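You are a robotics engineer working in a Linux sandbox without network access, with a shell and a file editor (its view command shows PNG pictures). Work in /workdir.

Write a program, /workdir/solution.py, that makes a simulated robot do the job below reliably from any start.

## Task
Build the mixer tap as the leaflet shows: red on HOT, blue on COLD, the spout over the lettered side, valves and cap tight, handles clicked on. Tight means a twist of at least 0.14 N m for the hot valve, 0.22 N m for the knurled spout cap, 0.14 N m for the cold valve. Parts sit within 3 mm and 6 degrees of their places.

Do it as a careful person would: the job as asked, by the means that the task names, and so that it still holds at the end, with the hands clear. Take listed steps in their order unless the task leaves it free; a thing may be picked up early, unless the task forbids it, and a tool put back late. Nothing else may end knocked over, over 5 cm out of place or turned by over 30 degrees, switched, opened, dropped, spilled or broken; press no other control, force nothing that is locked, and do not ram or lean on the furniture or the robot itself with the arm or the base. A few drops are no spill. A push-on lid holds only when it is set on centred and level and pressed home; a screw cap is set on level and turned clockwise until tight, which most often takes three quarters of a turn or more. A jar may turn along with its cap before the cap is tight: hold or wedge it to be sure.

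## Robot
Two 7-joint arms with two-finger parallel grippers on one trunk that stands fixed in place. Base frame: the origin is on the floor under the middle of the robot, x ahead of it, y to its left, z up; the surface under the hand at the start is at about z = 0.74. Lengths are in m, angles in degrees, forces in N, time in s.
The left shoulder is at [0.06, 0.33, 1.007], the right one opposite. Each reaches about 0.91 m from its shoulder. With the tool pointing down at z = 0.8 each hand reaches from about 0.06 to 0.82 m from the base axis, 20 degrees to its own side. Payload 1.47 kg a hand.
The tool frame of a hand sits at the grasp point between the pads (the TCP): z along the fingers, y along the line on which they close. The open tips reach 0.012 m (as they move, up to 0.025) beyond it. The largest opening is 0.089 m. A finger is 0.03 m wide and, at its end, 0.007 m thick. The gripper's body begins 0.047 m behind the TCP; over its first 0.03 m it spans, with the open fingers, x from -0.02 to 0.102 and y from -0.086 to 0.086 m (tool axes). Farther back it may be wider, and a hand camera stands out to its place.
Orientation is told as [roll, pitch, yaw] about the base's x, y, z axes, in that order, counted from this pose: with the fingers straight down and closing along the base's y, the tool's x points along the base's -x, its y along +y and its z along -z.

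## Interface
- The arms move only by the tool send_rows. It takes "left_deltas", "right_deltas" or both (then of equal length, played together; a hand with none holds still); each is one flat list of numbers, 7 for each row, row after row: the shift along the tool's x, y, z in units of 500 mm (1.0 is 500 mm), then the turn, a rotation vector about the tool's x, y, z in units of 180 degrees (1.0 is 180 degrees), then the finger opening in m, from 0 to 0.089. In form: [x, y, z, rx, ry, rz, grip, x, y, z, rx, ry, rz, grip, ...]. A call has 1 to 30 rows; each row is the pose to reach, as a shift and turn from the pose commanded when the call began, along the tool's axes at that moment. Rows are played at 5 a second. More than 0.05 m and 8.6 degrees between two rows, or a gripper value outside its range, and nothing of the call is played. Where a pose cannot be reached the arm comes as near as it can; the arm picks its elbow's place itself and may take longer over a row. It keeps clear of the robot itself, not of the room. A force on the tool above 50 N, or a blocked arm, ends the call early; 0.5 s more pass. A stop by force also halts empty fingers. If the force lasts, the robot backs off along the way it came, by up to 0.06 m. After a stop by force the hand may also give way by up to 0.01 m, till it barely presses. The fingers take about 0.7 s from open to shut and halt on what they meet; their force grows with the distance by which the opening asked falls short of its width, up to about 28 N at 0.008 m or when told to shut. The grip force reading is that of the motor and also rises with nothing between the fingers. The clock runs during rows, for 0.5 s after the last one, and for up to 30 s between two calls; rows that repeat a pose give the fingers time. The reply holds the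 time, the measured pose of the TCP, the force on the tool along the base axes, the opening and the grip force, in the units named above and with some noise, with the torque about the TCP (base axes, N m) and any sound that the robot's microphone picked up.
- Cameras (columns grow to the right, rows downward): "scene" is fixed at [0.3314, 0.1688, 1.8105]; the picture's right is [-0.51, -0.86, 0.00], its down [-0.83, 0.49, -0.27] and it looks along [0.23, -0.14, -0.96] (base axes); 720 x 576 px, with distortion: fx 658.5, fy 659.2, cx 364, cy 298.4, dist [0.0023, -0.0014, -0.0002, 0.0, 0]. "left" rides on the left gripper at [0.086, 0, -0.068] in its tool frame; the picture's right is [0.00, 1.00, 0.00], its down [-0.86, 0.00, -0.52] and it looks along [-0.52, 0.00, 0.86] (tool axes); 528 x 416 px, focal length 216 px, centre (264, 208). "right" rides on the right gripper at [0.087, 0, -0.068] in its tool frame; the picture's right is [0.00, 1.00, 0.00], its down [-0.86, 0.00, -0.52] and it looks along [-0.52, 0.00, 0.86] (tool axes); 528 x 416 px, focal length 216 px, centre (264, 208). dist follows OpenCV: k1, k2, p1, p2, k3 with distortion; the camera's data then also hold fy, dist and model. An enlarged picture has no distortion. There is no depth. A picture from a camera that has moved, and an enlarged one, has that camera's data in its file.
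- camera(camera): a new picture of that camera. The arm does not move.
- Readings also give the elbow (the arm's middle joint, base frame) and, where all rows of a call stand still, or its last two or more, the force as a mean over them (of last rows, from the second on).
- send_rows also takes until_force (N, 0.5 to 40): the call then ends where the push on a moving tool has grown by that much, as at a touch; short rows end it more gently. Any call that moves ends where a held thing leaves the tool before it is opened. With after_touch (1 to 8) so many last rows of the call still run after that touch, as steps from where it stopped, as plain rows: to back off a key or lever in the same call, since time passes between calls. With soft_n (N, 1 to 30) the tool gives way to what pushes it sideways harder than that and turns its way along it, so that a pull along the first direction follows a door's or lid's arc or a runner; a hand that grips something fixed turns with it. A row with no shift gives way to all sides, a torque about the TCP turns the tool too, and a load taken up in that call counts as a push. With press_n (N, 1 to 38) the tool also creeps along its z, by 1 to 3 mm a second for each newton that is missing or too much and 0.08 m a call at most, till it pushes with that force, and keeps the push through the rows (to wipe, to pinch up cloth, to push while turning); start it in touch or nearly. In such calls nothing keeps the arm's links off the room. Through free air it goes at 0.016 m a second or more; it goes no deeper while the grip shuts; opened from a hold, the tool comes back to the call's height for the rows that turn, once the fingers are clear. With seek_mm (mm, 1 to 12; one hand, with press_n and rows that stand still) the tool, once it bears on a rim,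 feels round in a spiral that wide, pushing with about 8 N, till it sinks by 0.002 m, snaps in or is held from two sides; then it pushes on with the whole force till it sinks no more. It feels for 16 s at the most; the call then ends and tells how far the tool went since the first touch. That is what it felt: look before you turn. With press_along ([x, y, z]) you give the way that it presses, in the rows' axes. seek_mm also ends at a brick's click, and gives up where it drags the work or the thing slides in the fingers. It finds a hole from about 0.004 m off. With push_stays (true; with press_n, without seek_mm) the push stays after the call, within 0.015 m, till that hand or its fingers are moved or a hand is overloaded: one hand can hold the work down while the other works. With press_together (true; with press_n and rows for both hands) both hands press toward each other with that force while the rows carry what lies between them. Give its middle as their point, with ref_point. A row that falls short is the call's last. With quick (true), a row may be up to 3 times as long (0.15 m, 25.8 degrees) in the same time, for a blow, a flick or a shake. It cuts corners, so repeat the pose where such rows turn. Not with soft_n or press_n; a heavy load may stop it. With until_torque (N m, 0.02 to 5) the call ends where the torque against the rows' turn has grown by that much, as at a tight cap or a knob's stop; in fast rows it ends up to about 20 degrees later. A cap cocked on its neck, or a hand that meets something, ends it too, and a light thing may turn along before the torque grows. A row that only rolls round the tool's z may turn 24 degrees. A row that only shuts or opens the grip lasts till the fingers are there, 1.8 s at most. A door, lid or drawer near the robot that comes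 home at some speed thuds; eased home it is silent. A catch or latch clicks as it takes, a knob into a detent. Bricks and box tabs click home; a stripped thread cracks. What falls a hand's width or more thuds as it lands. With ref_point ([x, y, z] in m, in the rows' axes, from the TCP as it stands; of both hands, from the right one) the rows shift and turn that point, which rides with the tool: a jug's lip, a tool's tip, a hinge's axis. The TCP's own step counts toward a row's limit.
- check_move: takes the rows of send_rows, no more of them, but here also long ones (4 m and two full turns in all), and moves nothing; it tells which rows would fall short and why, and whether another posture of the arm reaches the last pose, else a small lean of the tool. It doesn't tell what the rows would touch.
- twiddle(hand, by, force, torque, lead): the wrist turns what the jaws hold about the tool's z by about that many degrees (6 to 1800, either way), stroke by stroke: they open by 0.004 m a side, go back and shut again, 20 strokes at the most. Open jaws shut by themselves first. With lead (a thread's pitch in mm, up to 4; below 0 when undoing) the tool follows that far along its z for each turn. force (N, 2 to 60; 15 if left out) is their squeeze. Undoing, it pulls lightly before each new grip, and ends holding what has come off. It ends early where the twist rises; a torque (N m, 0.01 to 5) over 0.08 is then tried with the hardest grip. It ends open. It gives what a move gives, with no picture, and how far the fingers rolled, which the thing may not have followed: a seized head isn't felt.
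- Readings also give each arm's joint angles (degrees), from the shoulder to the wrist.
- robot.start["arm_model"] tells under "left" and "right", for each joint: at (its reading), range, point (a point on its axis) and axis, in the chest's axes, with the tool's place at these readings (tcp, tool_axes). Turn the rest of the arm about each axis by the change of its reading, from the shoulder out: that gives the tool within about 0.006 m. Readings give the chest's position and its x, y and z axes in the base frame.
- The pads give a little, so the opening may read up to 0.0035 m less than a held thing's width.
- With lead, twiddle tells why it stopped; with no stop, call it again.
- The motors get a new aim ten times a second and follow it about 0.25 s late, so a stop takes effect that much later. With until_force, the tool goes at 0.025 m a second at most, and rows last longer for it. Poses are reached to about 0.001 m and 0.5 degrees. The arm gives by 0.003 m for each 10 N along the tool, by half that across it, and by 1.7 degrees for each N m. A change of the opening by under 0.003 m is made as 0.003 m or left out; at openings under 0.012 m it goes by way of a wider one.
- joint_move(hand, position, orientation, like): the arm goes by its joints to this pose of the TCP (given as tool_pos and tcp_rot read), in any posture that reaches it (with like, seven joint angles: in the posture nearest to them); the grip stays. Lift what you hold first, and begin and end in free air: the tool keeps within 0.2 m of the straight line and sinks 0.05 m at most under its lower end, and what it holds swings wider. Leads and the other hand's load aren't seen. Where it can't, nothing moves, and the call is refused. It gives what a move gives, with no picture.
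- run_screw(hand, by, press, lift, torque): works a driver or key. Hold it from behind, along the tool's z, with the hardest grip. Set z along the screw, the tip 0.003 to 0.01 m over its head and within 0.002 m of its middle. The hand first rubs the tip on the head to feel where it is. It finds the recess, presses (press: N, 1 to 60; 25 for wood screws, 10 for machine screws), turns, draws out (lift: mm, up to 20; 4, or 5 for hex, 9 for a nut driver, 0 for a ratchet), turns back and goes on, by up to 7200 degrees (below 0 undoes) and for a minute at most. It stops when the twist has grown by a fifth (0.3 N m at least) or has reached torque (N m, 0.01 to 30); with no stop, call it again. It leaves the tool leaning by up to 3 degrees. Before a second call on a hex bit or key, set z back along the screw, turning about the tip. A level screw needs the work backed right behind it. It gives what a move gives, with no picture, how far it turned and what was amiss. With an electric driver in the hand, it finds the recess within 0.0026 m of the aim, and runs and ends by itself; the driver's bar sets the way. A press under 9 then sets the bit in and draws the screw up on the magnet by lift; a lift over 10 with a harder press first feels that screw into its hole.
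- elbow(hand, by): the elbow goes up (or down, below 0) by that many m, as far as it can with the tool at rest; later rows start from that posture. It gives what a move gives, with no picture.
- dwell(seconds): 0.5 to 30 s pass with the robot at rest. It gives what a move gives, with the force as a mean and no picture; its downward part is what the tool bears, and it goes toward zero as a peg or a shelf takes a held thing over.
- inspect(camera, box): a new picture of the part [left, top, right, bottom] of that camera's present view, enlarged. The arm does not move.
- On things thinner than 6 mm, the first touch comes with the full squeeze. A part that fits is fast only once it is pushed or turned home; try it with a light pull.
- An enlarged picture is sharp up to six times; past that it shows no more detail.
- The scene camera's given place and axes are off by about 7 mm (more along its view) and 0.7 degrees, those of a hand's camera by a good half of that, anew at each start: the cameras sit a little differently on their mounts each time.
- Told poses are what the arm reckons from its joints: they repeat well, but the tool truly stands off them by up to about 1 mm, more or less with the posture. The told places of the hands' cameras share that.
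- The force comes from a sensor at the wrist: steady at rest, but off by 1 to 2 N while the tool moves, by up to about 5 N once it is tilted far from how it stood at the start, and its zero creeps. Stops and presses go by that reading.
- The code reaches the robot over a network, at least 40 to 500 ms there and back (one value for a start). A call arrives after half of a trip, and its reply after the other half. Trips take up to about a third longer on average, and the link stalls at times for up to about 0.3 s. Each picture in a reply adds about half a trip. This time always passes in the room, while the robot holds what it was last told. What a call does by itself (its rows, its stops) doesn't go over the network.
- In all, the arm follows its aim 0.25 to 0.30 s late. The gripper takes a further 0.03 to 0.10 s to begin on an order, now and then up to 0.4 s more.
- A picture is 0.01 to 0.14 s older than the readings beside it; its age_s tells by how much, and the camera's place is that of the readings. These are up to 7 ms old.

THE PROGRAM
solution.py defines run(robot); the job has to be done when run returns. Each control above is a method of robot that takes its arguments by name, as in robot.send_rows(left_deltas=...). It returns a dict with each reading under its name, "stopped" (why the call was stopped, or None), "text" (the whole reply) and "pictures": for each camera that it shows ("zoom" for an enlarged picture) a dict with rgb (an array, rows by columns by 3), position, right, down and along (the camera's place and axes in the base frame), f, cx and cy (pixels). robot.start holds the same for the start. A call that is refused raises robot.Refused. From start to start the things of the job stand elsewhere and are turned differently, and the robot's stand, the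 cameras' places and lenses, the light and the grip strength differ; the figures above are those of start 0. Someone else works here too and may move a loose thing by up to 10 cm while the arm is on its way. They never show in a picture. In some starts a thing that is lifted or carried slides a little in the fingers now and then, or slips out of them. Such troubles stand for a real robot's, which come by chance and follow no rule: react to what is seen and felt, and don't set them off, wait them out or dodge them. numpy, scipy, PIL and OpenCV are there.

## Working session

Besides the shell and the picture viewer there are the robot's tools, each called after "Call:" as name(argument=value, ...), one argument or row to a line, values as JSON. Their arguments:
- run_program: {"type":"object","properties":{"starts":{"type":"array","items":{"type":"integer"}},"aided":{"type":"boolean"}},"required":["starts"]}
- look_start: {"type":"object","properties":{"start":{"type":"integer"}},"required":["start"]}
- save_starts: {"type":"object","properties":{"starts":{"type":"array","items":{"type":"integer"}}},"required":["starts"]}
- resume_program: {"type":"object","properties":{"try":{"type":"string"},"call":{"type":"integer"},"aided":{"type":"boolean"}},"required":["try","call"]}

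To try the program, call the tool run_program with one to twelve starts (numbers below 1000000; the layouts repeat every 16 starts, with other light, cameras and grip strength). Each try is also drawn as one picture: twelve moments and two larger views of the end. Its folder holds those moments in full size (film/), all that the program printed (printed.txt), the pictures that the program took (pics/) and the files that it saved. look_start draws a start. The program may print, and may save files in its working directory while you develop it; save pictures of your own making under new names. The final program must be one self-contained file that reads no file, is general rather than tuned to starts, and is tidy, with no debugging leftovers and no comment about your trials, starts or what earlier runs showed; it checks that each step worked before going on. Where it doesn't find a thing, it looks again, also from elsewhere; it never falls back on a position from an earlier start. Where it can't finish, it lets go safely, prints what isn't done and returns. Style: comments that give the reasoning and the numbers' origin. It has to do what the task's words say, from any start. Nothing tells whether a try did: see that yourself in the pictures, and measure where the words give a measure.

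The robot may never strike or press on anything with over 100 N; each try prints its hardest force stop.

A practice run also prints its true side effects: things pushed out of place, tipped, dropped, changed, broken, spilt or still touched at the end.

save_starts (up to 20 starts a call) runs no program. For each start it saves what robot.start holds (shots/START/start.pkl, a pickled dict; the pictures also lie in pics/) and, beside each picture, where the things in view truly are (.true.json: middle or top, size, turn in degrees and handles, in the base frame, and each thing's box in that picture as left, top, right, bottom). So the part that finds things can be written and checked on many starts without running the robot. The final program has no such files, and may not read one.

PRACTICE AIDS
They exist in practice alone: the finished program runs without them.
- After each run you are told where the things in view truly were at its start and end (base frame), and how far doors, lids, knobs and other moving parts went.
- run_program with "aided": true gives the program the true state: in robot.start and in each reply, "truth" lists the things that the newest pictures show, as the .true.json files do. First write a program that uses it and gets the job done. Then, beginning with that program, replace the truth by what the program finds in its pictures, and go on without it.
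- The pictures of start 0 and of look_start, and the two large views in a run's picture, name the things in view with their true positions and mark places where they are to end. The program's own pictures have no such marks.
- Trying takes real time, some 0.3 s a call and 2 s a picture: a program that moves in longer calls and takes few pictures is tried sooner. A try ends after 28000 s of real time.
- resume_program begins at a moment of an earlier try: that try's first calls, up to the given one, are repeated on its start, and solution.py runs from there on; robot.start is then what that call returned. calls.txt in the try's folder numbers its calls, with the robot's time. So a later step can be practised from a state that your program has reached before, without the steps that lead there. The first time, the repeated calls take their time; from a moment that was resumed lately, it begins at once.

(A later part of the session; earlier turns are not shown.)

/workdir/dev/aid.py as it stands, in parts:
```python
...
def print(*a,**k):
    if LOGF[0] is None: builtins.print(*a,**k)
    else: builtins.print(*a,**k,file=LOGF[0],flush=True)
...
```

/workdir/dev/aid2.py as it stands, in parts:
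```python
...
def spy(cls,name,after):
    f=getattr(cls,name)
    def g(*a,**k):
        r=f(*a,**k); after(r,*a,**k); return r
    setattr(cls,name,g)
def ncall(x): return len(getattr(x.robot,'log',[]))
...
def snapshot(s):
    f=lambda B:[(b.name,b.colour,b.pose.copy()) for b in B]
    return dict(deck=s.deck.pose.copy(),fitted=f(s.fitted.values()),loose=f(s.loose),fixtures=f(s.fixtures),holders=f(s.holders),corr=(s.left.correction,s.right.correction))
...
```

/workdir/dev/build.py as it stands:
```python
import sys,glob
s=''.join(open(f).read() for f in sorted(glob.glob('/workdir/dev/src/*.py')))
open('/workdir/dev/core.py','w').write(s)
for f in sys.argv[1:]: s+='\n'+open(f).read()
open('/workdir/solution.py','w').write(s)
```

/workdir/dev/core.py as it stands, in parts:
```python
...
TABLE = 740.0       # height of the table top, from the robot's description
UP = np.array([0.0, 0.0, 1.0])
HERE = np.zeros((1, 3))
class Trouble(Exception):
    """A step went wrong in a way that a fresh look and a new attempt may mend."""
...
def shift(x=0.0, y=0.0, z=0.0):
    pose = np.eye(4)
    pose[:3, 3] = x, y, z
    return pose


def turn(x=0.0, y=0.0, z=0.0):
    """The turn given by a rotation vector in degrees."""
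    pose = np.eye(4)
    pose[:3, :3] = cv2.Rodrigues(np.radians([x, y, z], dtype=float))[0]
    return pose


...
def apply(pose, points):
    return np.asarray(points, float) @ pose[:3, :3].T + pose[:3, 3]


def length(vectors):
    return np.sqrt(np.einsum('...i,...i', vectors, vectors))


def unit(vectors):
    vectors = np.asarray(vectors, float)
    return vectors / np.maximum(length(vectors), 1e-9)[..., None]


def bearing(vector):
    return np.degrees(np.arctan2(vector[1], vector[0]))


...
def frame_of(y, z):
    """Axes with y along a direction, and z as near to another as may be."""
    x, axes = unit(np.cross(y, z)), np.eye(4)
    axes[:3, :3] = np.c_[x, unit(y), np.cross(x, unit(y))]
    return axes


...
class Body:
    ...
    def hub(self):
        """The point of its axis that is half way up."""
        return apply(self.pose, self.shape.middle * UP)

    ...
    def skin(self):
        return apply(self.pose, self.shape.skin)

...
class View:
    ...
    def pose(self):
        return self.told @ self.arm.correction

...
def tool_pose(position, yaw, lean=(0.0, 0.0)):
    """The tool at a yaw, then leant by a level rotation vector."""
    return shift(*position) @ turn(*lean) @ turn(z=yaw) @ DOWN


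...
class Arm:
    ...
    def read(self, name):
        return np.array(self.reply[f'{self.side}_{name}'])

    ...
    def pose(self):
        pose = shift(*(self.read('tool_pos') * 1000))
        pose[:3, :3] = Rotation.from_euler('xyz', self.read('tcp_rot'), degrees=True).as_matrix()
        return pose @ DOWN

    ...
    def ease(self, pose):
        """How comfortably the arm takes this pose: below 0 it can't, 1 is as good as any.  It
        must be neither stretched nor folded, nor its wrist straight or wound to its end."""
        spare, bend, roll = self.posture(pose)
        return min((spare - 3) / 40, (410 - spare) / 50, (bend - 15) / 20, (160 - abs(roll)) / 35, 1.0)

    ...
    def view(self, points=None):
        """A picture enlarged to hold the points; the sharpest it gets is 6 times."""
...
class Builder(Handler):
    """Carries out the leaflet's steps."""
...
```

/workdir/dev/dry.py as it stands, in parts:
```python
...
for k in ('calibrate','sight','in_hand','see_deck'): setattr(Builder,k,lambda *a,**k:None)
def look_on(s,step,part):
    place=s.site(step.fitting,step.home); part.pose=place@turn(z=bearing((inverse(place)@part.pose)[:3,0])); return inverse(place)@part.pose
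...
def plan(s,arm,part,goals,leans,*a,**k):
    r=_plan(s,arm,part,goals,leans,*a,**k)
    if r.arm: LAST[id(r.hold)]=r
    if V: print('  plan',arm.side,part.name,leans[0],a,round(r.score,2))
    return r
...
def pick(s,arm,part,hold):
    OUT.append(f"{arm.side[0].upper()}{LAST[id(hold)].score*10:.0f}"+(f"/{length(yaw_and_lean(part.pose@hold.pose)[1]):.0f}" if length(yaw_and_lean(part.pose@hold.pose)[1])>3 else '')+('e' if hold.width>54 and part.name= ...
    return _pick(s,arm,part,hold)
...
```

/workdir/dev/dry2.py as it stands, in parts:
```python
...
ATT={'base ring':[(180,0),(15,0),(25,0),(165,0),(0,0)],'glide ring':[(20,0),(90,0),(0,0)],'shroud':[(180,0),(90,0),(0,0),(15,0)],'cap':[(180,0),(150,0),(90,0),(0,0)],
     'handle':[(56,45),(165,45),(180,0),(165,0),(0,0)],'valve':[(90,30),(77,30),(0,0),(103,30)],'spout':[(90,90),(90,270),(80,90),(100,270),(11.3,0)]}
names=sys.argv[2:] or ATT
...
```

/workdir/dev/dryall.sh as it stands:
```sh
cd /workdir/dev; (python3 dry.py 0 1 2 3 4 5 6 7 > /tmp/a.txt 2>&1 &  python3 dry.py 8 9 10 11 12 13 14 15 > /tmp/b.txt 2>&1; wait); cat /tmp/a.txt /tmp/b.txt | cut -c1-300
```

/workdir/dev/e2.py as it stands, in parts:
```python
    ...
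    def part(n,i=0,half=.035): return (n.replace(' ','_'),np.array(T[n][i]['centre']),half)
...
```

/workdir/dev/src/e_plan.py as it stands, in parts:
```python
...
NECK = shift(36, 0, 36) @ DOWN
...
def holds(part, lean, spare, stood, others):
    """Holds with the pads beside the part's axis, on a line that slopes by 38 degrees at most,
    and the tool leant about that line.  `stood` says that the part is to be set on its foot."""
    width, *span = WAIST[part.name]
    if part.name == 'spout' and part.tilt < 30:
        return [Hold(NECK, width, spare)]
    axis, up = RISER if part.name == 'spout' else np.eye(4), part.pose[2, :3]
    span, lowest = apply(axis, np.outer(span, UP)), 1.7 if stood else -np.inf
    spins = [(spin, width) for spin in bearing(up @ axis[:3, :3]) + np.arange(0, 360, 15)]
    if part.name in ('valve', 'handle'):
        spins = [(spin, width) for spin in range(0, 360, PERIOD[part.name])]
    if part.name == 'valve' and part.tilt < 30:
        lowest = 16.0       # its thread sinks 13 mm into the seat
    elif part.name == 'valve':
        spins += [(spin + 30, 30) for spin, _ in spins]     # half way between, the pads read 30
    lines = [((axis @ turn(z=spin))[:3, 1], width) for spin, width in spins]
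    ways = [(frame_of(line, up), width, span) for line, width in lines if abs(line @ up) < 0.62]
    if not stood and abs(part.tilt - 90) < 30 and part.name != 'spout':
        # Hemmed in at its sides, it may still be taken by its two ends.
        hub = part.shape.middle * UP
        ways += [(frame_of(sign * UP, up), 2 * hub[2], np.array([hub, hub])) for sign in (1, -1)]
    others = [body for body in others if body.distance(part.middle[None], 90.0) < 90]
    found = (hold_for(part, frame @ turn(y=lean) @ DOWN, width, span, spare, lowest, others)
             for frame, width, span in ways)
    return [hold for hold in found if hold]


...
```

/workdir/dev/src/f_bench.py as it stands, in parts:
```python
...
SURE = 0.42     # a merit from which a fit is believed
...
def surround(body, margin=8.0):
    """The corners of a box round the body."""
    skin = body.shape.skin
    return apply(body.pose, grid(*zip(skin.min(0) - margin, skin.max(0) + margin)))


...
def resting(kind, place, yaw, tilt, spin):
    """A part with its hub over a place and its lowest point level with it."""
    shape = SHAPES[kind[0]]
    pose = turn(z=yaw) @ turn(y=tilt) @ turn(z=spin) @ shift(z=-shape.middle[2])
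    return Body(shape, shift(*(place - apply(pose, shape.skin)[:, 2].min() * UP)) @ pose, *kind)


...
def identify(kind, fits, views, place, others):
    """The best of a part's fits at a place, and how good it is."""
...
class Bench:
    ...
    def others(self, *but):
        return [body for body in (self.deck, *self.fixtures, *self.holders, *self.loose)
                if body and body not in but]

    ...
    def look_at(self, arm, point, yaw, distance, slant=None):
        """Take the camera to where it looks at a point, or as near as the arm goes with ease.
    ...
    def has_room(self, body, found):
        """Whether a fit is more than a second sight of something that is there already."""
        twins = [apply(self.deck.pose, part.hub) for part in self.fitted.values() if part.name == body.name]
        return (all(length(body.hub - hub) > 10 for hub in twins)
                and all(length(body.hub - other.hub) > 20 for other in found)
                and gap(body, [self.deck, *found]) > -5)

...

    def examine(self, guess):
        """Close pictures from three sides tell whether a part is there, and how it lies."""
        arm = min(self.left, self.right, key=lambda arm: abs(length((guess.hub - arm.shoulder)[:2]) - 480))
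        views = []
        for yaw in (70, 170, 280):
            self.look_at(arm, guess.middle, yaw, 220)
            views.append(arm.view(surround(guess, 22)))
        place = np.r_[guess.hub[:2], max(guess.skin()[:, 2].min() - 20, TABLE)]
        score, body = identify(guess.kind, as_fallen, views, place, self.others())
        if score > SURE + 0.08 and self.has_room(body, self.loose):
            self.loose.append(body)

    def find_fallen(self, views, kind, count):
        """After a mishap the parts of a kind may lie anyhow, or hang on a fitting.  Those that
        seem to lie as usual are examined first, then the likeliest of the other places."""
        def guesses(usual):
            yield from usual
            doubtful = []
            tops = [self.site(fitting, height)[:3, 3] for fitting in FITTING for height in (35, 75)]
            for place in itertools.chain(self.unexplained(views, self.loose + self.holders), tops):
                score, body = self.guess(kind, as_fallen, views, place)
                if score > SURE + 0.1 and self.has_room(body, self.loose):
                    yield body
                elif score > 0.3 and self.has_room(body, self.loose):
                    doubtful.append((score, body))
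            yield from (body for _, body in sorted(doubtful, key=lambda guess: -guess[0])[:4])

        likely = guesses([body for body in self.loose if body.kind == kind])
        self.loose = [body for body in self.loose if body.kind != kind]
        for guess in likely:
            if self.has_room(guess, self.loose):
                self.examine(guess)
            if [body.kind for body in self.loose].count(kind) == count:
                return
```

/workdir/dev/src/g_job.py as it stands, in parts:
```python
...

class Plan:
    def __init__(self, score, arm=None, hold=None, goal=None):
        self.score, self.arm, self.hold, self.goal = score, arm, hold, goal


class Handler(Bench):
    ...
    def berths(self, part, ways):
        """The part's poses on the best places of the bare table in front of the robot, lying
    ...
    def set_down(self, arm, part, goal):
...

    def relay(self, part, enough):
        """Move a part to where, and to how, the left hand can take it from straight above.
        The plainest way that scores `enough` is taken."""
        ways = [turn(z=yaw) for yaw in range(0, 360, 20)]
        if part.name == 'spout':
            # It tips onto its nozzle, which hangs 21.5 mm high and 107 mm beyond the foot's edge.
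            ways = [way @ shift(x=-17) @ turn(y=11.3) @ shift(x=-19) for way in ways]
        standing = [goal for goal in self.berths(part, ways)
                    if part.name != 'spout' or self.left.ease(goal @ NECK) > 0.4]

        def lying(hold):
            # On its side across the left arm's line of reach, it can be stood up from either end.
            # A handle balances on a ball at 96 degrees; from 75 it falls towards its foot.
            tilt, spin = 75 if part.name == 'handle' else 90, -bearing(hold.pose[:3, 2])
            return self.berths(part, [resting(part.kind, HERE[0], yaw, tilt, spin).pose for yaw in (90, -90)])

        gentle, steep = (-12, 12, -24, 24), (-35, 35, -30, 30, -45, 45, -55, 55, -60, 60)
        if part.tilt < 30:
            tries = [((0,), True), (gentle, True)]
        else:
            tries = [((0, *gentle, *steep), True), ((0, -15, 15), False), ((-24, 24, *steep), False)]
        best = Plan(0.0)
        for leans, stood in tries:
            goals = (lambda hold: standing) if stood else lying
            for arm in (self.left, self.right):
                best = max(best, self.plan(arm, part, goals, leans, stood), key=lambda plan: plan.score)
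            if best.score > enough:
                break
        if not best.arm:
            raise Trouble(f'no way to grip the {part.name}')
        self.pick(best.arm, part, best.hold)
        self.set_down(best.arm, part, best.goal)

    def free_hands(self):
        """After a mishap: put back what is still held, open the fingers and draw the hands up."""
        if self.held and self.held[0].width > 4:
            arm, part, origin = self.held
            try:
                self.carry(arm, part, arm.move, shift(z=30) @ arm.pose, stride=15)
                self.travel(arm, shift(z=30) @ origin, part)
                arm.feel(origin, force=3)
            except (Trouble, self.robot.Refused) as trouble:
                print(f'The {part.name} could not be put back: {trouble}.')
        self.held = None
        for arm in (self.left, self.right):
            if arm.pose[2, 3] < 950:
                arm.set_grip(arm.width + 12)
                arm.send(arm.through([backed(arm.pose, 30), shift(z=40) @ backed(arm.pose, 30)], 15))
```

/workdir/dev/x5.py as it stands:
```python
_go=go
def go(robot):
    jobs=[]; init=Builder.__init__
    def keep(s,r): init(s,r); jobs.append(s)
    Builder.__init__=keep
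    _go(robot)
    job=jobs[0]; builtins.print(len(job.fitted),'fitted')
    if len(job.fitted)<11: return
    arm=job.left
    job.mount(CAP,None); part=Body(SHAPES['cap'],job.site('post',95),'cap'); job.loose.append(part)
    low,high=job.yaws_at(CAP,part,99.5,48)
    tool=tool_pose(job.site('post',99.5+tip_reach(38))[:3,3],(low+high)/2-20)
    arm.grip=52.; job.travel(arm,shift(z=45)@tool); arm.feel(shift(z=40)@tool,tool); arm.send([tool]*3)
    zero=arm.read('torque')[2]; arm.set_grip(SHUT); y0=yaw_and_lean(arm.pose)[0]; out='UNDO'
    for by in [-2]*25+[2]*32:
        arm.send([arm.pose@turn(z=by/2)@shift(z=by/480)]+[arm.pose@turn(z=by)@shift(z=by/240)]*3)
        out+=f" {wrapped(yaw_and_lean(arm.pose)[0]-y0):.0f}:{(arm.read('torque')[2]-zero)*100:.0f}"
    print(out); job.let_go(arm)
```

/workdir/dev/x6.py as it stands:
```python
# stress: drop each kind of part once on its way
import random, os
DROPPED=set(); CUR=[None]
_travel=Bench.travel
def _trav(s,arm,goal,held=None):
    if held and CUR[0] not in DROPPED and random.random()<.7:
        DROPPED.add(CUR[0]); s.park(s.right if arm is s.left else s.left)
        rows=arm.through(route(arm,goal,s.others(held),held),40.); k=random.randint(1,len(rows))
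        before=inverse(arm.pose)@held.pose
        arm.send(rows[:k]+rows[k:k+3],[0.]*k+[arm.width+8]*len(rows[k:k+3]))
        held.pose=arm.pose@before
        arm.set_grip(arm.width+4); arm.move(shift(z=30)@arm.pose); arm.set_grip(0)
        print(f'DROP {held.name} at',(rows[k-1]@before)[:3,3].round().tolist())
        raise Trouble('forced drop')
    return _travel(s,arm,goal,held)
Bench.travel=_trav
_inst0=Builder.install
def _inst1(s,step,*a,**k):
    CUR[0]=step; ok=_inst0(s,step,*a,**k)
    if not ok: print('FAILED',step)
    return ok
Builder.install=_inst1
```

```bash
cd /workdir/dev; python3 - <<'EOF'
import re
p='src/g_job.py'; s=open(p).read()
old=s[s.index("    def relay(self, part, enough):"):s.index("    def free_hands(self):")]
new='''    def relay(self, part, enough):
        """Move a part to where, and to how, the left hand can take it from straight above.
        The plainest way that scores `enough` is taken."""
        ways = [turn(z=yaw) for yaw in range(0, 360, 20)]
        if part.name == 'spout':
            # It tips onto its nozzle, which hangs 21.5 mm high and 107 mm beyond the foot's edge.
            ways = [way @ shift(x=-17) @ turn(y=11.3) @ shift(x=-19) for way in ways]
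        standing = [goal for goal in self.berths(part, ways)
                    if part.name != 'spout' or self.left.ease(goal @ NECK) > 0.4]

        def lying(hold):
            """Poses on its side in which the left hand can lean over its top to stand it up."""
            spin = -bearing(hold.pose[:3, 2])
            ways = [resting(part.kind, HERE[0], yaw, ON_SIDE[part.name], spin).pose for yaw in (90, -90)]
            return [goal for goal in self.berths(part, ways) if max(
                self.left.ease(tool_pose(goal[:3, 3], bearing(goal[:3, 2]) + side,
                                         40 * unit(np.cross(UP, goal[:3, 2]))[:2]))
                for side in (0, 180)) > 0.4]

        gentle, steep = (-12, 12, -24, 24), (-35, 35, -30, 30, -45, 45, -55, 55, -60, 60)
        if part.tilt < 30:
            tries = [((0,), True), (gentle, True)]
        else:
            tries = [((0, *gentle, *steep), True), ((0, -15, 15), False), ((-24, 24, *steep), False)]
        best = Plan(0.0)
        for leans, stood in tries:
            goals = (lambda hold: standing) if stood else lying
            for arm in (self.left, self.right):
                best = max(best, self.plan(arm, part, goals, leans, stood), key=lambda plan: plan.score)
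            if best.score > enough:
                break
        if not best.arm:
            raise Trouble(f'no way to grip the {part.name}')
        self.pick(best.arm, part, best.hold)
        self.set_down(best.arm, part, best.goal)
        if part.tilt > 30 and part.name != 'valve' and not self.examine(part):     # it falls or rolls
            raise Trouble(f'the {part.name} has rolled away')

'''
s=s.replace(old,new)
s=s.replace('''class Plan:
''','''# The tilt at which a part is let go when it can't be stood up at once.  A ring balances on its
# edge at 78 degrees and a handle on a ball at 96, so from 70 these fall towards their feet.
ON_SIDE = {'base ring': 70, 'glide ring': 70, 'handle': 70, 'valve': 90, 'shroud': 90, 'spout': 90, 'cap': 90}


class Plan:
''')
open(p,'w').write(s)

p='src/f_bench.py'; s=open(p).read()
old=s[s.index("    def examine(self, guess):"):s.index("    def find_fallen(")]
new='''    def examine(self, part):
        """Close pictures from three sides tell how a part lies; returns whether it is there."""
        arm = min(self.left, self.right, key=lambda arm: abs(length((part.hub - arm.shoulder)[:2]) - 480))
        views = []
        for yaw in (70, 170, 280):
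            self.look_at(arm, part.middle, yaw, 220)
            views.append(arm.view(surround(part, 22)))
        place = np.r_[part.hub[:2], max(part.skin()[:, 2].min() - 20, TABLE)]
        score, found = identify(part.kind, as_fallen, views, place, self.others(part))
        if score > SURE + 0.08:
            part.pose = found.pose
        return score > SURE + 0.08

'''
s=s.replace(old,new)
s=s.replace('''            if self.has_room(guess, self.loose):
                self.examine(guess)
''','''            if self.has_room(guess, self.loose) and self.examine(guess) and self.has_room(guess, self.loose):
                self.loose.append(guess)
''')
open(p,'w').write(s)

p='src/e_plan.py'; s=open(p).read()
old=s[s.index("    lines = [((axis @ turn(z=spin))"):s.index("    if not stood and abs(part.tilt - 90)")]
new='''    ways = [((axis @ turn(z=spin))[:3, 1], width, span) for spin, width in spins]
    if part.name == 'handle' and part.tilt > 30:
        # Fallen, it lies on two balls, and the pads take it by the outsides of the other two.
        for spin in (45, 135, 225, 315):
            pair = max(apply(turn(z=spin), [(16, 0, 18.2), (-16, 0, 18.2)]), key=lambda ball: ball @ up)
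            ways.append((turn(z=spin)[:3, 1], 43.7, np.array([pair, pair])))
    ways = [(frame_of(line, up), width, span) for line, width, span in ways if abs(line @ up) < 0.62]
'''
s=s.replace(old,new)
open(p,'w').write(s)

p='dry.py'; s=open(p).read()
s=s.replace("def look_on(s,step,part):","""def exam(s,part):
    if part.name.endswith('ring') or part.name=='handle':
        h=part.hub; part.pose=resting(part.kind,np.r_[h[:2],TABLE+.1],bearing(part.pose[:3,2]),56*(part.name=='handle'),45).pose
    return True
Builder.examine=exam
def look_on(s,step,part):""")
open(p,'w').write(s)
EOF
cd /workdir; python3 dev/build.py; cd dev; sed -i 's/(165,45),(180,0),(165,0),(0,0)\]/(56,45),(165,45),(165,45),(180,0)]/; s/'"'"'base ring'"'"':\[(180,0),(15,0),(25,0),(165,0),(0,0)\]/'"'"'base ring'"'"':[(180,0),(35,0),(165,0),(90,0)]/' dry2.py
(python3 dry2.py 1 'base ring' 'glide ring' shroud cap > /tmp/a.txt 2>&1 & python3 dry2.py 2 handle valve spout > /tmp/b.txt 2>&1; wait); cat /tmp/a.txt /tmp/b.txt | cut -c1-330
```

```text
base ring 180 0 <no way to grip the bas n7 [452, 67, 740]> 20s | <no way to grip the bas n8 [490, 162, 740]> | <no way to grip the bas n13 [448, 90, 740]> 15s | <no way to grip the bas n12 [688, -220, 744]> 10s | <no way to grip the bas n13 [354, 231, 740]> 10s
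base ring 35 0 R10/45 L6 | L7/34 L10 | L9/24 L9 | R10/30 L5 | L6/24 L9
base ring 165 0 R7/55 L6 | L7/55 L10 23s | L4/35 L10 12s | L4/35 L10 | L1/46 L10
base ring 90 0 L10/15 L9 | L10/15 L6 | L5/21 L9 | L9 L10 | R10/15 L7
glide ring 20 0 L10 L10 | R10 L10 | R9 L7 | L10 L7 | R8/10 L7
glide ring 90 0 L10/15 L10 | L7/15 L7 | R10/15 L7 | L10/15 L10 | L4/21 L10
glide ring 0 0 L10 | L10/24 L6 | L4 | L10 | L9
shroud 180 0 L3/55 L6/56 L10 17s | L8/60 L7/56 L10 23s | R6/45 L5/47 L10 16s | R6/55 L7/56 L10 12s | L3/35 R6/35 L9 19s
shroud 90 0 L4/38 L10 | L10/15 R5/35 L8 | L4/47 L10 | R6/56 L6 | L5/47 L10
shroud 0 0 L10 | L10 | L10 | L7 | L10
shroud 15 0 L9/7 | L8/7 | L8/4 | R7/27 L7 | L8/4
cap 180 0 L4/60 L3/35 L10 89s | <no way to grip the cap n7 [362, 445, 740]> | L5/60 R8/35 L7 13s | L5/60 L3/24 L10 12s | L7/55<no free way for the le n1 [591, 270, 773]> 41s
cap 150 0 L3/14 R4/30 L6 | L4/17n L4/24 L10 | L5/17n L4/30 L10 | R9/35 L3/35 L10 14s | L4/56 L3/35 L10 43s
cap 90 0 L3/24n L10 | L4/35 L10 | L4/35 L10 | L4/35 L10 | R4/24 L7
cap 0 0 R10 L7 | R10 L7 | L6 | L8 | L10
handle 56 45 L9/45 L10 | L10/45 L10 | R9/24 L7 | L9/45 L10 | L5 L9
handle 56 45 L7/24 L10 | L10/55 L10 | L9/15 R9/35 L7 | L9/45 L10 | L10/45 L10
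handle 165 45 <no way to grip the han n12 [374, -235, 740]> | R3/56n L9/45 L10 | <no way to grip the han n9 [706, -80, 744]> | L3/24 L9/30 L10 | L4/35 L9/30 L10
handle 165 45 L4/36n L9/24 L10 | L4/36n R10/45 L9 | R1/45 L10/45 L10 | L4/45 L7/24 L10 | L2/36n L9/30 L10
handle 180 0 <no way to grip the han n12 [570, -185, 744]> 9s | <no way to grip the han n15 [566, 476, 744]> | <no way to grip the han n6 [548, 285, 740]> | <no way to grip the han n14 [331, 430, 740]> | <no way to grip the han n7 [431, 99, 740]>
valve 90 30 L3/35 L10 | L4/35 L7 | L10 L4/45 L10 | L4/35 L10 | L3/24 L10
valve 77 30 R2/20e R7/15 R6/30 L10 | L6/35 L10 | L5/35 L10 | L5/35 L10 | R7/35 L8
valve 0 0 L8 | L10 | L9 | L9 | L10/24 L8
valve 103 30 R10 L4/35 L10 | L9 L4/45 L10 | L10 L4/35 L10 | L4/60 L10 | R10 L3/35 L10
spout 90 90 L5/45 L6/11 | R7/28 L8/11 | R7/38 L6/11 | R7/38 L5/11 | L5/33 L7/33<no free way for the le n0 [352, 317, 740]>
spout 90 270 R4/55 L7/11 | R7/38 L6/11 | L6/21 R9/35 L8/11 | L7/38 L7/11 | L6/38 L6/11
spout 80 90 R9/45 L4/11 9s | L7/19 L5/11 | R7/45 L4/11 | R10/35 L5/11 | L10 L7/38 L6/11
spout 100 270 R6/56 L7/11 | L7/47 L8/11 | L3/38 L8/11 | L3/41 L8/11 | L9/15 R7/38 L6/11
spout 11.3 0 R9/11 L6/11 | L9/11 | L4/11 | L9/11 | R3/11 L6/11
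```

```bash
cd /workdir/dev; python3 - <<'EOF'
p='src/g_job.py'; s=open(p).read()
old=s[s.index("        def lying(hold):"):s.index("        gentle, steep =")]
new='''        def handy(goal):
            """Whether the left hand can lean over the top of a lying part, to stand it up."""
            top, lean = bearing(goal[:3, 2]), 40 * unit(np.cross(UP, goal[:3, 2]))[:2]
            return max(self.left.ease(tool_pose(goal[:3, 3], top + side, lean)) for side in (0, 180)) > 0.4

        def lying(hold):
            tilt, spin = TOPPLE.get(part.name, 90), -bearing(hold.pose[:3, 2])
            yaws = range(0, 360, 45) if tilt < 90 else (90, -90)
            goals = self.berths(part, [resting(part.kind, HERE[0], yaw, tilt, spin).pose for yaw in yaws])
            return [goal for goal in goals if tilt < 90 or handy(goal)]

'''
s=s.replace(old,new)
old=s[s.index("# The tilt at which a part is let go"):s.index("class Plan:")]
new='''# A part that can't be stood up at once is first laid on its side.  A ring balances on its edge
# at a tilt of 78 degrees and a handle on its balls at 96; from these they fall towards their feet.
TOPPLE = {'base ring': 70, 'glide ring': 70, 'handle': 85}


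'''
s=s.replace(old,new)
open(p,'w').write(s)
EOF
cd /workdir; python3 dev/build.py; cd dev; 
(python3 dry2.py 1 'base ring' > /tmp/a.txt 2>&1 & python3 dry2.py 2 handle > /tmp/b.txt 2>&1; wait); cat /tmp/a.txt /tmp/b.txt | cut -c1-330; sh dryall.sh | sed 's/!ease-0.[0-9]* //' | grep -c "ca L"; cat /tmp/a.txt /tmp/b.txt | grep '<'
```

```text
base ring 180 0 <no way to grip the bas n7 [452, 67, 740]> 48s | <no way to grip the bas n8 [490, 162, 740]> | <no way to grip the bas n13 [448, 90, 740]> 39s | <no way to grip the bas n12 [688, -220, 744]> 10s | <no way to grip the bas n13 [354, 231, 740]> 28s
base ring 35 0 R10/45 L6 | L7/34 L10 | L9/24 L9 | R10/30 L5 | L6/24 L9
base ring 165 0 R7/55 L6 10s | L7/55 L10 26s | L4/35 L10 16s | L4/35 L10 | L1/46 L10
base ring 90 0 L10/15 L10 | L10/15 L6 | L5/21 L10 | R10/15 L10 | R10/15 L7
handle 56 45 L9/45 L10 | L10/45 L10 | R9/24 L7 | L9/45 L10 | L5 L9
handle 56 45 L7/24 L10 | L10/55 L10 | L9/15 L10/24 L10 | L9/45 L10 | L10/45 L10
handle 165 45 R4/15 R9/30 L6 | R5/15 R9/24 L8 | R4/15 R9/24 L8 | R6/15 R9/24 L8 | L3/15 L9/30 L10
handle 165 45 L5/36n L9/24 L10 | R4/15 R9/24 L9 | R3/15 L9/45 L10 | L2/15 L9/30 L10 | L4/36n L9/30 L10
handle 180 0 L7/55 L10/45 L10 10s | L3/35 L9/30 L10 | L4/35 R10/35 L8 | L5/35 L9/24 L10 | R5/55 R9/45 L7
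16
```

```bash
cd /workdir/dev; python3 - <<'EOF'
p='src/g_job.py'; s=open(p).read()
old=s[s.index("        def lying(hold):"):s.index("        gentle, steep =")]
new='''        def lying(hold):
            # The camera is in the way of turning a part by more than a right angle at a time.
            tilt, spin = max(TOPPLE.get(part.name, 90), part.tilt - 90), -bearing(hold.pose[:3, 2])
            yaws = range(0, 360, 45) if part.name in TOPPLE else (90, -90)
            goals = self.berths(part, [resting(part.kind, HERE[0], yaw, tilt, spin).pose for yaw in yaws])
            return [goal for goal in goals if part.name in TOPPLE or handy(goal)]

'''
s=s.replace(old,new)
open(p,'w').write(s)
p='dry.py'; s=open(p).read()
s=s.replace("if part.name.endswith('ring') or part.name=='handle':","if (part.name.endswith('ring') and part.tilt<78) or part.name=='handle':")
open(p,'w').write(s)
EOF
cd /workdir; python3 dev/build.py; cd dev; 
(python3 dry2.py 1 'base ring' > /tmp/a.txt 2>&1 & python3 t5.py 017_start32 x > /tmp/b.txt 2>&1; wait); cat /tmp/a.txt /tmp/b.txt | cut -c1-830
```

```text
base ring 180 0 R6/35 R10/15 L5 24s | R4/24 R10/15 L7 8s | R5/35 R10/15 L6 18s | <no way to grip the bas n12 [688, -220, 744]> 10s | R7/55 R10/15 L6 11s
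base ring 35 0 R10/45 L6 | L7/34 L10 | L9/24 L9 | R10/30 L5 | L6/24 L9
base ring 165 0 R7/55 L6 10s | L7/55 L10 26s | L4/35 L10 15s | L4/35 L10 | L1/46 L10
base ring 90 0 L10/15 L10 | L10/15 L6 | L5/21 L10 | R10/15 L10 | R10/15 L7
017_start32 69s deck 0.00 [0,-4,0]; valv 0.78 [2,-2,1]88; valv 0.73 [1,0,0]91; glid 0.69 [1,-2,0]; base 0.69 [2,-2,0]; spou 0.67 [0,-2,0]; shro 0.64 [2,-2,0]; cap 0.64 [2,-3,0]; hand 0.59 [0,-4,0]; shro 0.55 [-1,-2,0]; hand 0.54 [1,-2,0]; base 0.53 [2,-1,0];  11 ['peg', 'collar', 'collar'] false 0.49
[('collar', np.float64(0.77), [546.0, -215.0, 749.0]), ('glide ring', np.float64(0.47), [547.0, -215.0, 749.0]), ('cap', np.float64(0.45), [554.0, 491.0, 756.0]), ('valve', np.float64(0.77), [500.0, 477.0, 758.0]), ('cap', np.float64(0.54), [638.0, 400.0, 755.0]), ('base ring', np.float64(0.48), [533.0, -132.0, 750.0]), ('collar', np.float64(0.75), [543.0, 407.0, 749.0]), ('glide ring', np.float64(0.5), [544.0, 408.0, 749.0]), ('valve', np.float64(0.66), [512.0, -200.0, 757.0]), ('glide ring', np.float64(0.46), [712.0, 110.0, 744.0]), ('base ring', np.float64(0.49), [705.0, 104.0, 746.0])] 244
peak MB 231
```

```bash
cd /workdir; sed -i 's/random.random()<.7/random.random()<.55/' dev/x6.py; python3 - <<'EOF'
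p='/workdir/dev/x6.py'; s=open(p).read()
s=s.replace("if held and CUR[0] not in DROPPED and random.random()<.55:","if held and CUR[0] not in DROPPED and random.random()<(.3 if held.name=='base ring' else .45):")
open(p,'w').write(s)
p='/workdir/dev/aid2.py'; s=open(p).read()
s+='''spy(Bench,'examine',lambda r,s,part:(NOTES.append(dict(snapshot(s),what='examine',call=ncall(s),name=part.name,colour=part.colour,after=part.pose.copy(),ok=r)),print(f'examine #{ncall(s)}',part.name,r,part.hub.round().tolist(),round(part.tilt),round(IDENT[0],2))))
IDENT=[0]
_identify=identify
def identify(*a):
    r=_identify(*a); IDENT[0]=r[0]; return r
spy(Builder,'find_on',lambda r,s,step: print('find_on',r))
'''
open(p,'w').write(s)
EOF
python3 dev/build.py dev/aid.py dev/aid2.py dev/x5.py dev/x6.py; python3 -c "import ast;ast.parse(open('solution.py').read())"; cp -r dev/src dev/src_old4; df -h /workdir | tail -1; du -sh runs
```

```text
/dev/vda        252G  3.7G   78G   5% /
2.3G	runs
```

Call:
run_program(
  starts=[64,65,66,67,68,69,70,71],
)

```text
start 64: the program ran to its end; ended at 2931 s after 1203 calls; force stops 0; side effects: none; picture: runs/019_start64/film.png
truly, at the start (base frame, m): marble tap deck middle [0.596, 0.082, 0.794], turned -5.0 degrees; chrome base ring middle [0.534, 0.325, 0.75], turned -96.0 degrees; chrome shroud middle [0.551, 0.494, 0.762], turned -96.0 degrees; chrome base ring middle [0.534, -0.129, 0.75], turned -82.0 degrees; chrome shroud middle [0.557, -0.298, 0.762], turned -82.0 degrees; white glide ring middle [0.638, 0.405, 0.748], turned -96.0 degrees; swan neck spout middle [0.673, -0.257, 0.779], turned 8.0 degrees; hot valve middle [0.498, 0.479, 0.757], turned -96.0 degrees; hot cross handle middle [0.629,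 0.316, 0.758], turned -96.0 degrees; cold valve middle [0.511, -0.2, 0.757], turned 156.0 degrees; cold cross handle middle [0.629, -0.117, 0.758], turned -82.0 degrees; knurled spout cap middle [0.646, 0.49, 0.755], turned -96.0 degrees; second tap tray middle [0.621, -0.209, 0.753], turned -82.0 degrees; first tap tray middle [0.618, 0.407, 0.747], turned -96.0 degrees
truly, at the end (base frame, m): marble tap deck middle [0.596, 0.082, 0.794], turned -5.0 degrees; chrome base ring middle [0.51, 0.104, 0.779], turned -115.0 degrees; chrome shroud middle [0.509, 0.104, 0.803], turned -146.0 degrees; chrome base ring middle [0.685, 0.088, 0.779], turned -125.0 degrees; chrome shroud middle [0.685, 0.088, 0.803], turned -44.0 degrees; white glide ring middle [0.638, 0.405, 0.748], turned -96.0 degrees; swan neck spout middle [0.673, -0.257, 0.779], turned 8.0 degrees; hot valve middle [0.509, 0.103, 0.81], turned -106.0 degrees; hot cross handle middle [0.509, 0.103, 0.838], turned -95.0 degrees; cold valve middle [0.685, 0.088, 0.81], turned -61.0 degrees; cold cross handle middle [0.552, 0.079, 0.79], turned 42.0 degrees; knurled spout cap middle [0.646, 0.49, 0.755], turned -96.0 degrees; first tap tray middle [0.618, 0.407, 0.747], turned -96.0 degrees; second tap tray middle [0.621, -0.209, 0.753], turned -82.0 degrees
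7 fitted

start 65: the program ran to its end; ended at 3543 s after 1286 calls; force stops 0; side effects: none; picture: runs/019_start65/film.png
truly, at the start (base frame, m): marble tap deck middle [0.634, 0.201, 0.794], turned -83.0 degrees; chrome base ring middle [0.58, 0.422, 0.75], turned -90.0 degrees; chrome shroud middle [0.488, 0.598, 0.758], turned 157.0 degrees; chrome base ring middle [0.58, -0.022, 0.75], turned -90.0 degrees; chrome shroud middle [0.58, -0.192, 0.762], turned -90.0 degrees; white glide ring middle [0.675, 0.512, 0.748], turned -90.0 degrees; swan neck spout middle [0.7, -0.167, 0.779], turned 0.0 degrees; hot valve middle [0.581, 0.556, 0.757], turned 124.0 degrees; hot cross handle middle [0.675, 0.422, 0.758], turned -90.0 degrees; cold valve middle [0.384, -0.054, 0.753], turned -31.0 degrees; cold cross handle middle [0.675, -0.022, 0.758], turned -90.0 degrees; knurled spout cap middle [0.675, 0.597, 0.755], turned -90.0 degrees
truly, at the end (base frame, m): marble tap deck middle [0.634, 0.201, 0.794], turned -83.0 degrees; chrome base ring middle [0.638, 0.29, 0.779], turned -97.0 degrees; chrome shroud middle [0.637, 0.289, 0.803], turned 120.0 degrees; chrome base ring middle [0.659, 0.114, 0.779], turned -83.0 degrees; chrome shroud middle [0.37, -0.002, 0.761], turned -46.0 degrees; white glide ring middle [0.675, 0.512, 0.748], turned -90.0 degrees; swan neck spout middle [0.7, -0.167, 0.779], turned 0.0 degrees; hot valve middle [0.637, 0.29, 0.81], turned -32.0 degrees; hot cross handle middle [0.675, 0.422, 0.758], turned -90.0 degrees; cold valve middle [0.659, 0.115, 0.81], turned -32.0 degrees; cold cross handle middle [0.675, -0.022, 0.758], turned -90.0 degrees; knurled spout cap middle [0.675, 0.597,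 0.755], turned -90.0 degrees; first tap tray middle [0.655, 0.512, 0.747], turned -90.0 degrees
5 fitted

start 66: the program ran to its end; ended at 2050 s after 977 calls; force stops 0; side effects: none; picture: runs/019_start66/film.png
truly, at the start (base frame, m): marble tap deck middle [0.615, 0.229, 0.794], turned -15.0 degrees; chrome base ring middle [0.577, 0.415, 0.75], turned -85.0 degrees; chrome shroud middle [0.544, 0.573, 0.762], turned -95.0 degrees; chrome base ring middle [0.568, -0.014, 0.75], turned -96.0 degrees; chrome shroud middle [0.551, -0.183, 0.762], turned -96.0 degrees; white glide ring middle [0.664, 0.513, 0.748], turned -85.0 degrees; swan neck spout middle [0.673, -0.17, 0.779], turned -6.0 degrees; hot valve middle [0.542, 0.497, 0.757], turned 22.0 degrees; hot cross handle middle [0.672, 0.423, 0.758], turned -85.0 degrees; cold valve middle [0.539, -0.079, 0.758], turned -62.0 degrees; cold cross handle middle [0.662, -0.023, 0.758], turned -96.0 degrees; knurled spout cap middle [0.657, 0.598, 0.755], turned -85.0 degrees; second tap tray middle [0.634, -0.111, 0.753], turned -96.0 degrees
truly, at the end (base frame, m): marble tap deck middle [0.615, 0.229, 0.794], turned -15.0 degrees; chrome base ring middle [0.703, 0.219, 0.779], turned -79.0 degrees; chrome shroud middle [0.534, 0.266, 0.803], turned -140.0 degrees; chrome base ring middle [0.533, 0.265, 0.779], turned -69.0 degrees; chrome shroud middle [0.704, 0.22, 0.803], turned -70.0 degrees; white glide ring middle [0.619, 0.243, 0.785], turned -117.0 degrees; swan neck spout middle [0.603, 0.191, 0.825], turned -17.0 degrees; hot valve middle [0.534, 0.266, 0.81], turned 20.0 degrees; hot cross handle middle [0.534, 0.266, 0.838], turned -105.0 degrees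; cold valve middle [0.703, 0.22, 0.81], turned -71.0 degrees; cold cross handle middle [0.703, 0.22, 0.838], turned -105.0 degrees; knurled spout cap middle [0.618, 0.243, 0.846], turned -138.0 degrees; mixer tap leaflet middle [0.922, 0.192, 0.873], turned -90.0 degrees; first tap tray middle [0.644, 0.511, 0.747], turned -85.0 degrees; second tap tray middle [0.634, -0.111, 0.753], turned -96.0 degrees
11 fitted

start 67: the program ran to its end; ended at 5462 s after 1617 calls; force stops 0; side effects: none; picture: runs/019_start67/film.png
truly, at the start (base frame, m): marble tap deck middle [0.633, 0.215, 0.794], turned 177.0 degrees; chrome base ring middle [0.53, 0.372, 0.75], turned -90.0 degrees; chrome shroud middle [0.507, 0.575, 0.762], turned -72.0 degrees; chrome base ring middle [0.511, -0.071, 0.75], turned -92.0 degrees; chrome shroud middle [0.506, -0.241, 0.762], turned -92.0 degrees; white glide ring middle [0.625, 0.462, 0.748], turned -90.0 degrees; swan neck spout middle [0.627, -0.22, 0.779], turned -2.0 degrees; hot valve middle [0.411, 0.419, 0.753], turned -33.0 degrees; hot cross handle middle [0.625, 0.372, 0.758], turned -90.0 degrees; cold valve middle [0.434, -0.12, 0.756], turned 74.0 degrees; cold cross handle middle [0.606, -0.074, 0.758], turned -92.0 degrees; knurled spout cap middle [0.625, 0.547, 0.755], turned -90.0 degrees; second tap tray middle [0.583, -0.164, 0.753], turned -92.0 degrees
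truly, at the end (base frame, m): marble tap deck middle [0.633, 0.215, 0.794], turned 177.0 degrees; chrome base ring middle [0.72, 0.197, 0.779], turned -108.0 degrees; chrome shroud middle [0.721, 0.197, 0.803], turned -113.0 degrees; chrome base ring middle [0.545, 0.205, 0.779], turned -65.0 degrees; chrome shroud middle [0.544, 0.206, 0.803], turned -45.0 degrees; white glide ring middle [0.632, 0.201, 0.785], turned -108.0 degrees; swan neck spout middle [0.574, 0.233, 0.787], turned -141.0 degrees; hot valve middle [0.72, 0.197, 0.81], turned 152.0 degrees; hot cross handle middle [0.72, 0.197, 0.838], turned -99.0 degrees; cold valve middle [0.544, 0.205, 0.81], turned 160.0 degrees; cold cross handle middle [0.544, 0.205, 0.838], turned -86.0 degrees; knurled spout cap middle [0.625, 0.547, 0.755], turned -90.0 degrees; first tap tray middle [0.605, 0.462, 0.747], turned -90.0 degrees; second tap tray middle [0.583, -0.164, 0.753], turned -92.0 degrees
9 fitted

start 68: the program ran to its end; ended at 5800 s after 1835 calls; force stops 0; side effects: none; picture: runs/019_start68/film.png
truly, at the start (base frame, m): marble tap deck middle [0.688, 0.168, 0.794], turned 151.0 degrees; chrome base ring middle [0.63, 0.422, 0.75], turned -90.0 degrees; chrome shroud middle [0.601, 0.579, 0.762], turned -102.0 degrees; chrome base ring middle [0.63, -0.022, 0.75], turned -90.0 degrees; chrome shroud middle [0.63, -0.192, 0.762], turned -90.0 degrees; white glide ring middle [0.725, 0.512, 0.748], turned -90.0 degrees; swan neck spout middle [0.75, -0.167, 0.779], turned 0.0 degrees; hot valve middle [0.443, 0.436, 0.753], turned 84.0 degrees; hot cross handle middle [0.725, 0.422, 0.758], turned -90.0 degrees; cold valve middle [0.628, -0.137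, 0.757], turned 97.0 degrees; cold cross handle middle [0.725, -0.022, 0.758], turned -90.0 degrees; knurled spout cap middle [0.725, 0.597, 0.755], turned -90.0 degrees; second tap tray middle [0.705, -0.112, 0.753], turned -90.0 degrees
truly, at the end (base frame, m): marble tap deck middle [0.652, 0.175, 0.794], turned 149.0 degrees; chrome base ring middle [0.721, 0.118, 0.779], turned -123.0 degrees; chrome shroud middle [0.449, -0.1, 0.761], turned -48.0 degrees; chrome base ring middle [0.57, 0.208, 0.779], turned -77.0 degrees; chrome shroud middle [0.72, 0.117, 0.803], turned -38.0 degrees; white glide ring middle [0.725, 0.512, 0.748], turned -90.0 degrees; swan neck spout middle [0.75, -0.167, 0.779], turned 0.0 degrees; hot valve middle [0.72, 0.117, 0.81], turned -10.0 degrees; hot cross handle middle [0.725, 0.422, 0.758], turned -90.0 degrees; cold valve middle [0.569, 0.208, 0.81], turned -102.0 degrees; cold cross handle middle [0.725, -0.022, 0.758], turned -90.0 degrees; knurled spout cap middle [0.725, 0.597, 0.755], turned -90.0 degrees; first tap tray middle [0.705, 0.512, 0.747], turned -90.0 degrees
5 fitted

start 69: the program ran to its end; ended at 1823 s after 867 calls; force stops 0; side effects: none; picture: runs/019_start69/film.png
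truly, at the start (base frame, m): marble tap deck middle [0.624, 0.162, 0.794], turned -178.0 degrees; chrome base ring middle [0.58, 0.322, 0.75], turned -90.0 degrees; chrome shroud middle [0.485, 0.367, 0.758], turned -160.0 degrees; chrome base ring middle [0.565, -0.118, 0.75], turned -98.0 degrees; chrome shroud middle [0.54, -0.287, 0.762], turned -98.0 degrees; white glide ring middle [0.675, 0.412, 0.748], turned -90.0 degrees; swan neck spout middle [0.663, -0.279, 0.779], turned -8.0 degrees; hot valve middle [0.475, 0.45, 0.753], turned -31.0 degrees; hot cross handle middle [0.675, 0.322, 0.758], turned -90.0 degrees; cold valve middle [0.521, -0.186, 0.757], turned -68.0 degrees; cold cross handle middle [0.659, -0.132, 0.758], turned -98.0 degrees; knurled spout cap middle [0.675, 0.497, 0.755], turned -90.0 degrees; second tap tray middle [0.626, -0.219, 0.753], turned -98.0 degrees; first tap tray middle [0.655, 0.412, 0.747], turned -90.0 degrees
truly, at the end (base frame, m): marble tap deck middle [0.624, 0.162, 0.794], turned -178.0 degrees; chrome base ring middle [0.713, 0.151, 0.779], turned -129.0 degrees; chrome shroud middle [0.712, 0.151, 0.803], turned -177.0 degrees; chrome base ring middle [0.537, 0.144, 0.779], turned -76.0 degrees; chrome shroud middle [0.536, 0.144, 0.803], turned -38.0 degrees; white glide ring middle [0.624, 0.147, 0.785], turned -125.0 degrees; swan neck spout middle [0.623, 0.202, 0.825], turned -179.0 degrees; hot valve middle [0.712, 0.151, 0.81], turned -37.0 degrees; hot cross handle middle [0.712, 0.151, 0.838], turned -87.0 degrees; cold valve middle [0.536, 0.144, 0.81], turned 8.0 degrees; cold cross handle middle [0.536, 0.144, 0.838], turned -88.0 degrees; knurled spout cap middle [0.624, 0.148, 0.846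], turned -131.0 degrees; mixer tap leaflet middle [0.93, 0.124, 0.873], turned -91.0 degrees; first tap tray middle [0.655, 0.412, 0.747], turned -90.0 degrees; second tap tray middle [0.626, -0.219, 0.753], turned -98.0 degrees
11 fitted

start 70: the program ran to its end; ended at 3551 s after 1335 calls; force stops 0; side effects: none; picture: runs/019_start70/film.png
truly, at the start (base frame, m): marble tap deck middle [0.692, 0.201, 0.794], turned -107.0 degrees; chrome base ring middle [0.557, 0.433, 0.75], turned -95.0 degrees; chrome shroud middle [0.572, 0.603, 0.762], turned -95.0 degrees; chrome base ring middle [0.58, -0.022, 0.75], turned -90.0 degrees; chrome shroud middle [0.58, -0.192, 0.762], turned -90.0 degrees; white glide ring middle [0.66, 0.515, 0.748], turned -95.0 degrees; swan neck spout middle [0.7, -0.167, 0.779], turned 0.0 degrees; hot valve middle [0.486, 0.478, 0.756], turned 70.0 degrees; hot cross handle middle [0.652, 0.425, 0.758], turned -95.0 degrees; cold valve middle [0.451, -0.034, 0.753], turned 149.0 degrees; cold cross handle middle [0.675, -0.022, 0.758], turned -90.0 degrees; knurled spout cap middle [0.667, 0.599, 0.755], turned -95.0 degrees; second tap tray middle [0.655, -0.112, 0.753], turned -90.0 degrees
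truly, at the end (base frame, m): marble tap deck middle [0.691, 0.201, 0.794], turned -107.0 degrees; chrome base ring middle [0.732, 0.28, 0.779], turned -112.0 degrees; chrome shroud middle [0.732, 0.28, 0.803], turned -131.0 degrees; chrome base ring middle [0.679, 0.112, 0.779], turned -86.0 degrees; chrome shroud middle [0.679, 0.113, 0.803], turned 179.0 degrees; white glide ring middle [0.66, 0.515, 0.748], turned -95.0 degrees; swan neck spout middle [0.7, -0.167, 0.779], turned 0.0 degrees; hot valve middle [0.731, 0.28, 0.81], turned -12.0 degrees; hot cross handle middle [0.731, 0.28, 0.838], turned -107.0 degrees; cold valve middle [0.679, 0.112, 0.81], turned -176.0 degrees; cold cross handle middle [0.677, 0.047, 0.765], turned 108.0 degrees; knurled spout cap middle [0.667, 0.599, 0.755], turned -95.0 degrees; first tap tray middle [0.64, 0.516, 0.747], turned -95.0 degrees
7 fitted

start 71: the program ran to its end; ended at 289 s after 223 calls; force stops 0; side effects: none; picture: runs/019_start71/film.png
truly, at the start (base frame, m): marble tap deck middle [0.597, 0.205, 0.794], turned 53.0 degrees; chrome base ring middle [0.58, 0.422, 0.75], turned -90.0 degrees; chrome shroud middle [0.39, 0.437, 0.758], turned -34.0 degrees; chrome base ring middle [0.58, -0.022, 0.75], turned -90.0 degrees; chrome shroud middle [0.58, -0.192, 0.762], turned -90.0 degrees; white glide ring middle [0.675, 0.512, 0.748], turned -90.0 degrees; swan neck spout middle [0.7, -0.167, 0.779], turned 0.0 degrees; hot valve middle [0.38, 0.552, 0.753], turned -67.0 degrees; hot cross handle middle [0.675, 0.422, 0.758], turned -90.0 degrees; cold valve middle [0.452, -0.048, 0.753], turned -19.0 degrees; cold cross handle middle [0.675, -0.022, 0.758],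 turned -90.0 degrees; knurled spout cap middle [0.675, 0.597, 0.755], turned -90.0 degrees; second tap tray middle [0.655, -0.112, 0.753], turned -90.0 degrees
truly, at the end (base frame, m): marble tap deck middle [0.597, 0.205, 0.794], turned 53.0 degrees; chrome base ring middle [0.58, 0.422, 0.75], turned -90.0 degrees; chrome shroud middle [0.39, 0.437, 0.758], turned -34.0 degrees; chrome base ring middle [0.58, -0.022, 0.75], turned -90.0 degrees; chrome shroud middle [0.58, -0.192, 0.762], turned -90.0 degrees; white glide ring middle [0.675, 0.512, 0.748], turned -90.0 degrees; swan neck spout middle [0.7, -0.167, 0.779], turned 0.0 degrees; hot valve middle [0.38, 0.552, 0.753], turned -67.0 degrees; hot cross handle middle [0.675, 0.422, 0.758], turned -90.0 degrees; cold valve middle [0.452, -0.048, 0.753], turned -19.0 degrees; cold cross handle middle [0.675, -0.022, 0.758], turned -90.0 degrees; knurled spout cap middle [0.675, 0.597, 0.755], turned -90.0 degrees; first tap tray middle [0.655, 0.512, 0.747], turned -90.0 degrees; second tap tray middle [0.655, -0.112, 0.753], turned -90.0 degrees; mixer tap leaflet middle [0.911, 0.198, 0.873], turned -89.0 degrees
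0 fitted
```

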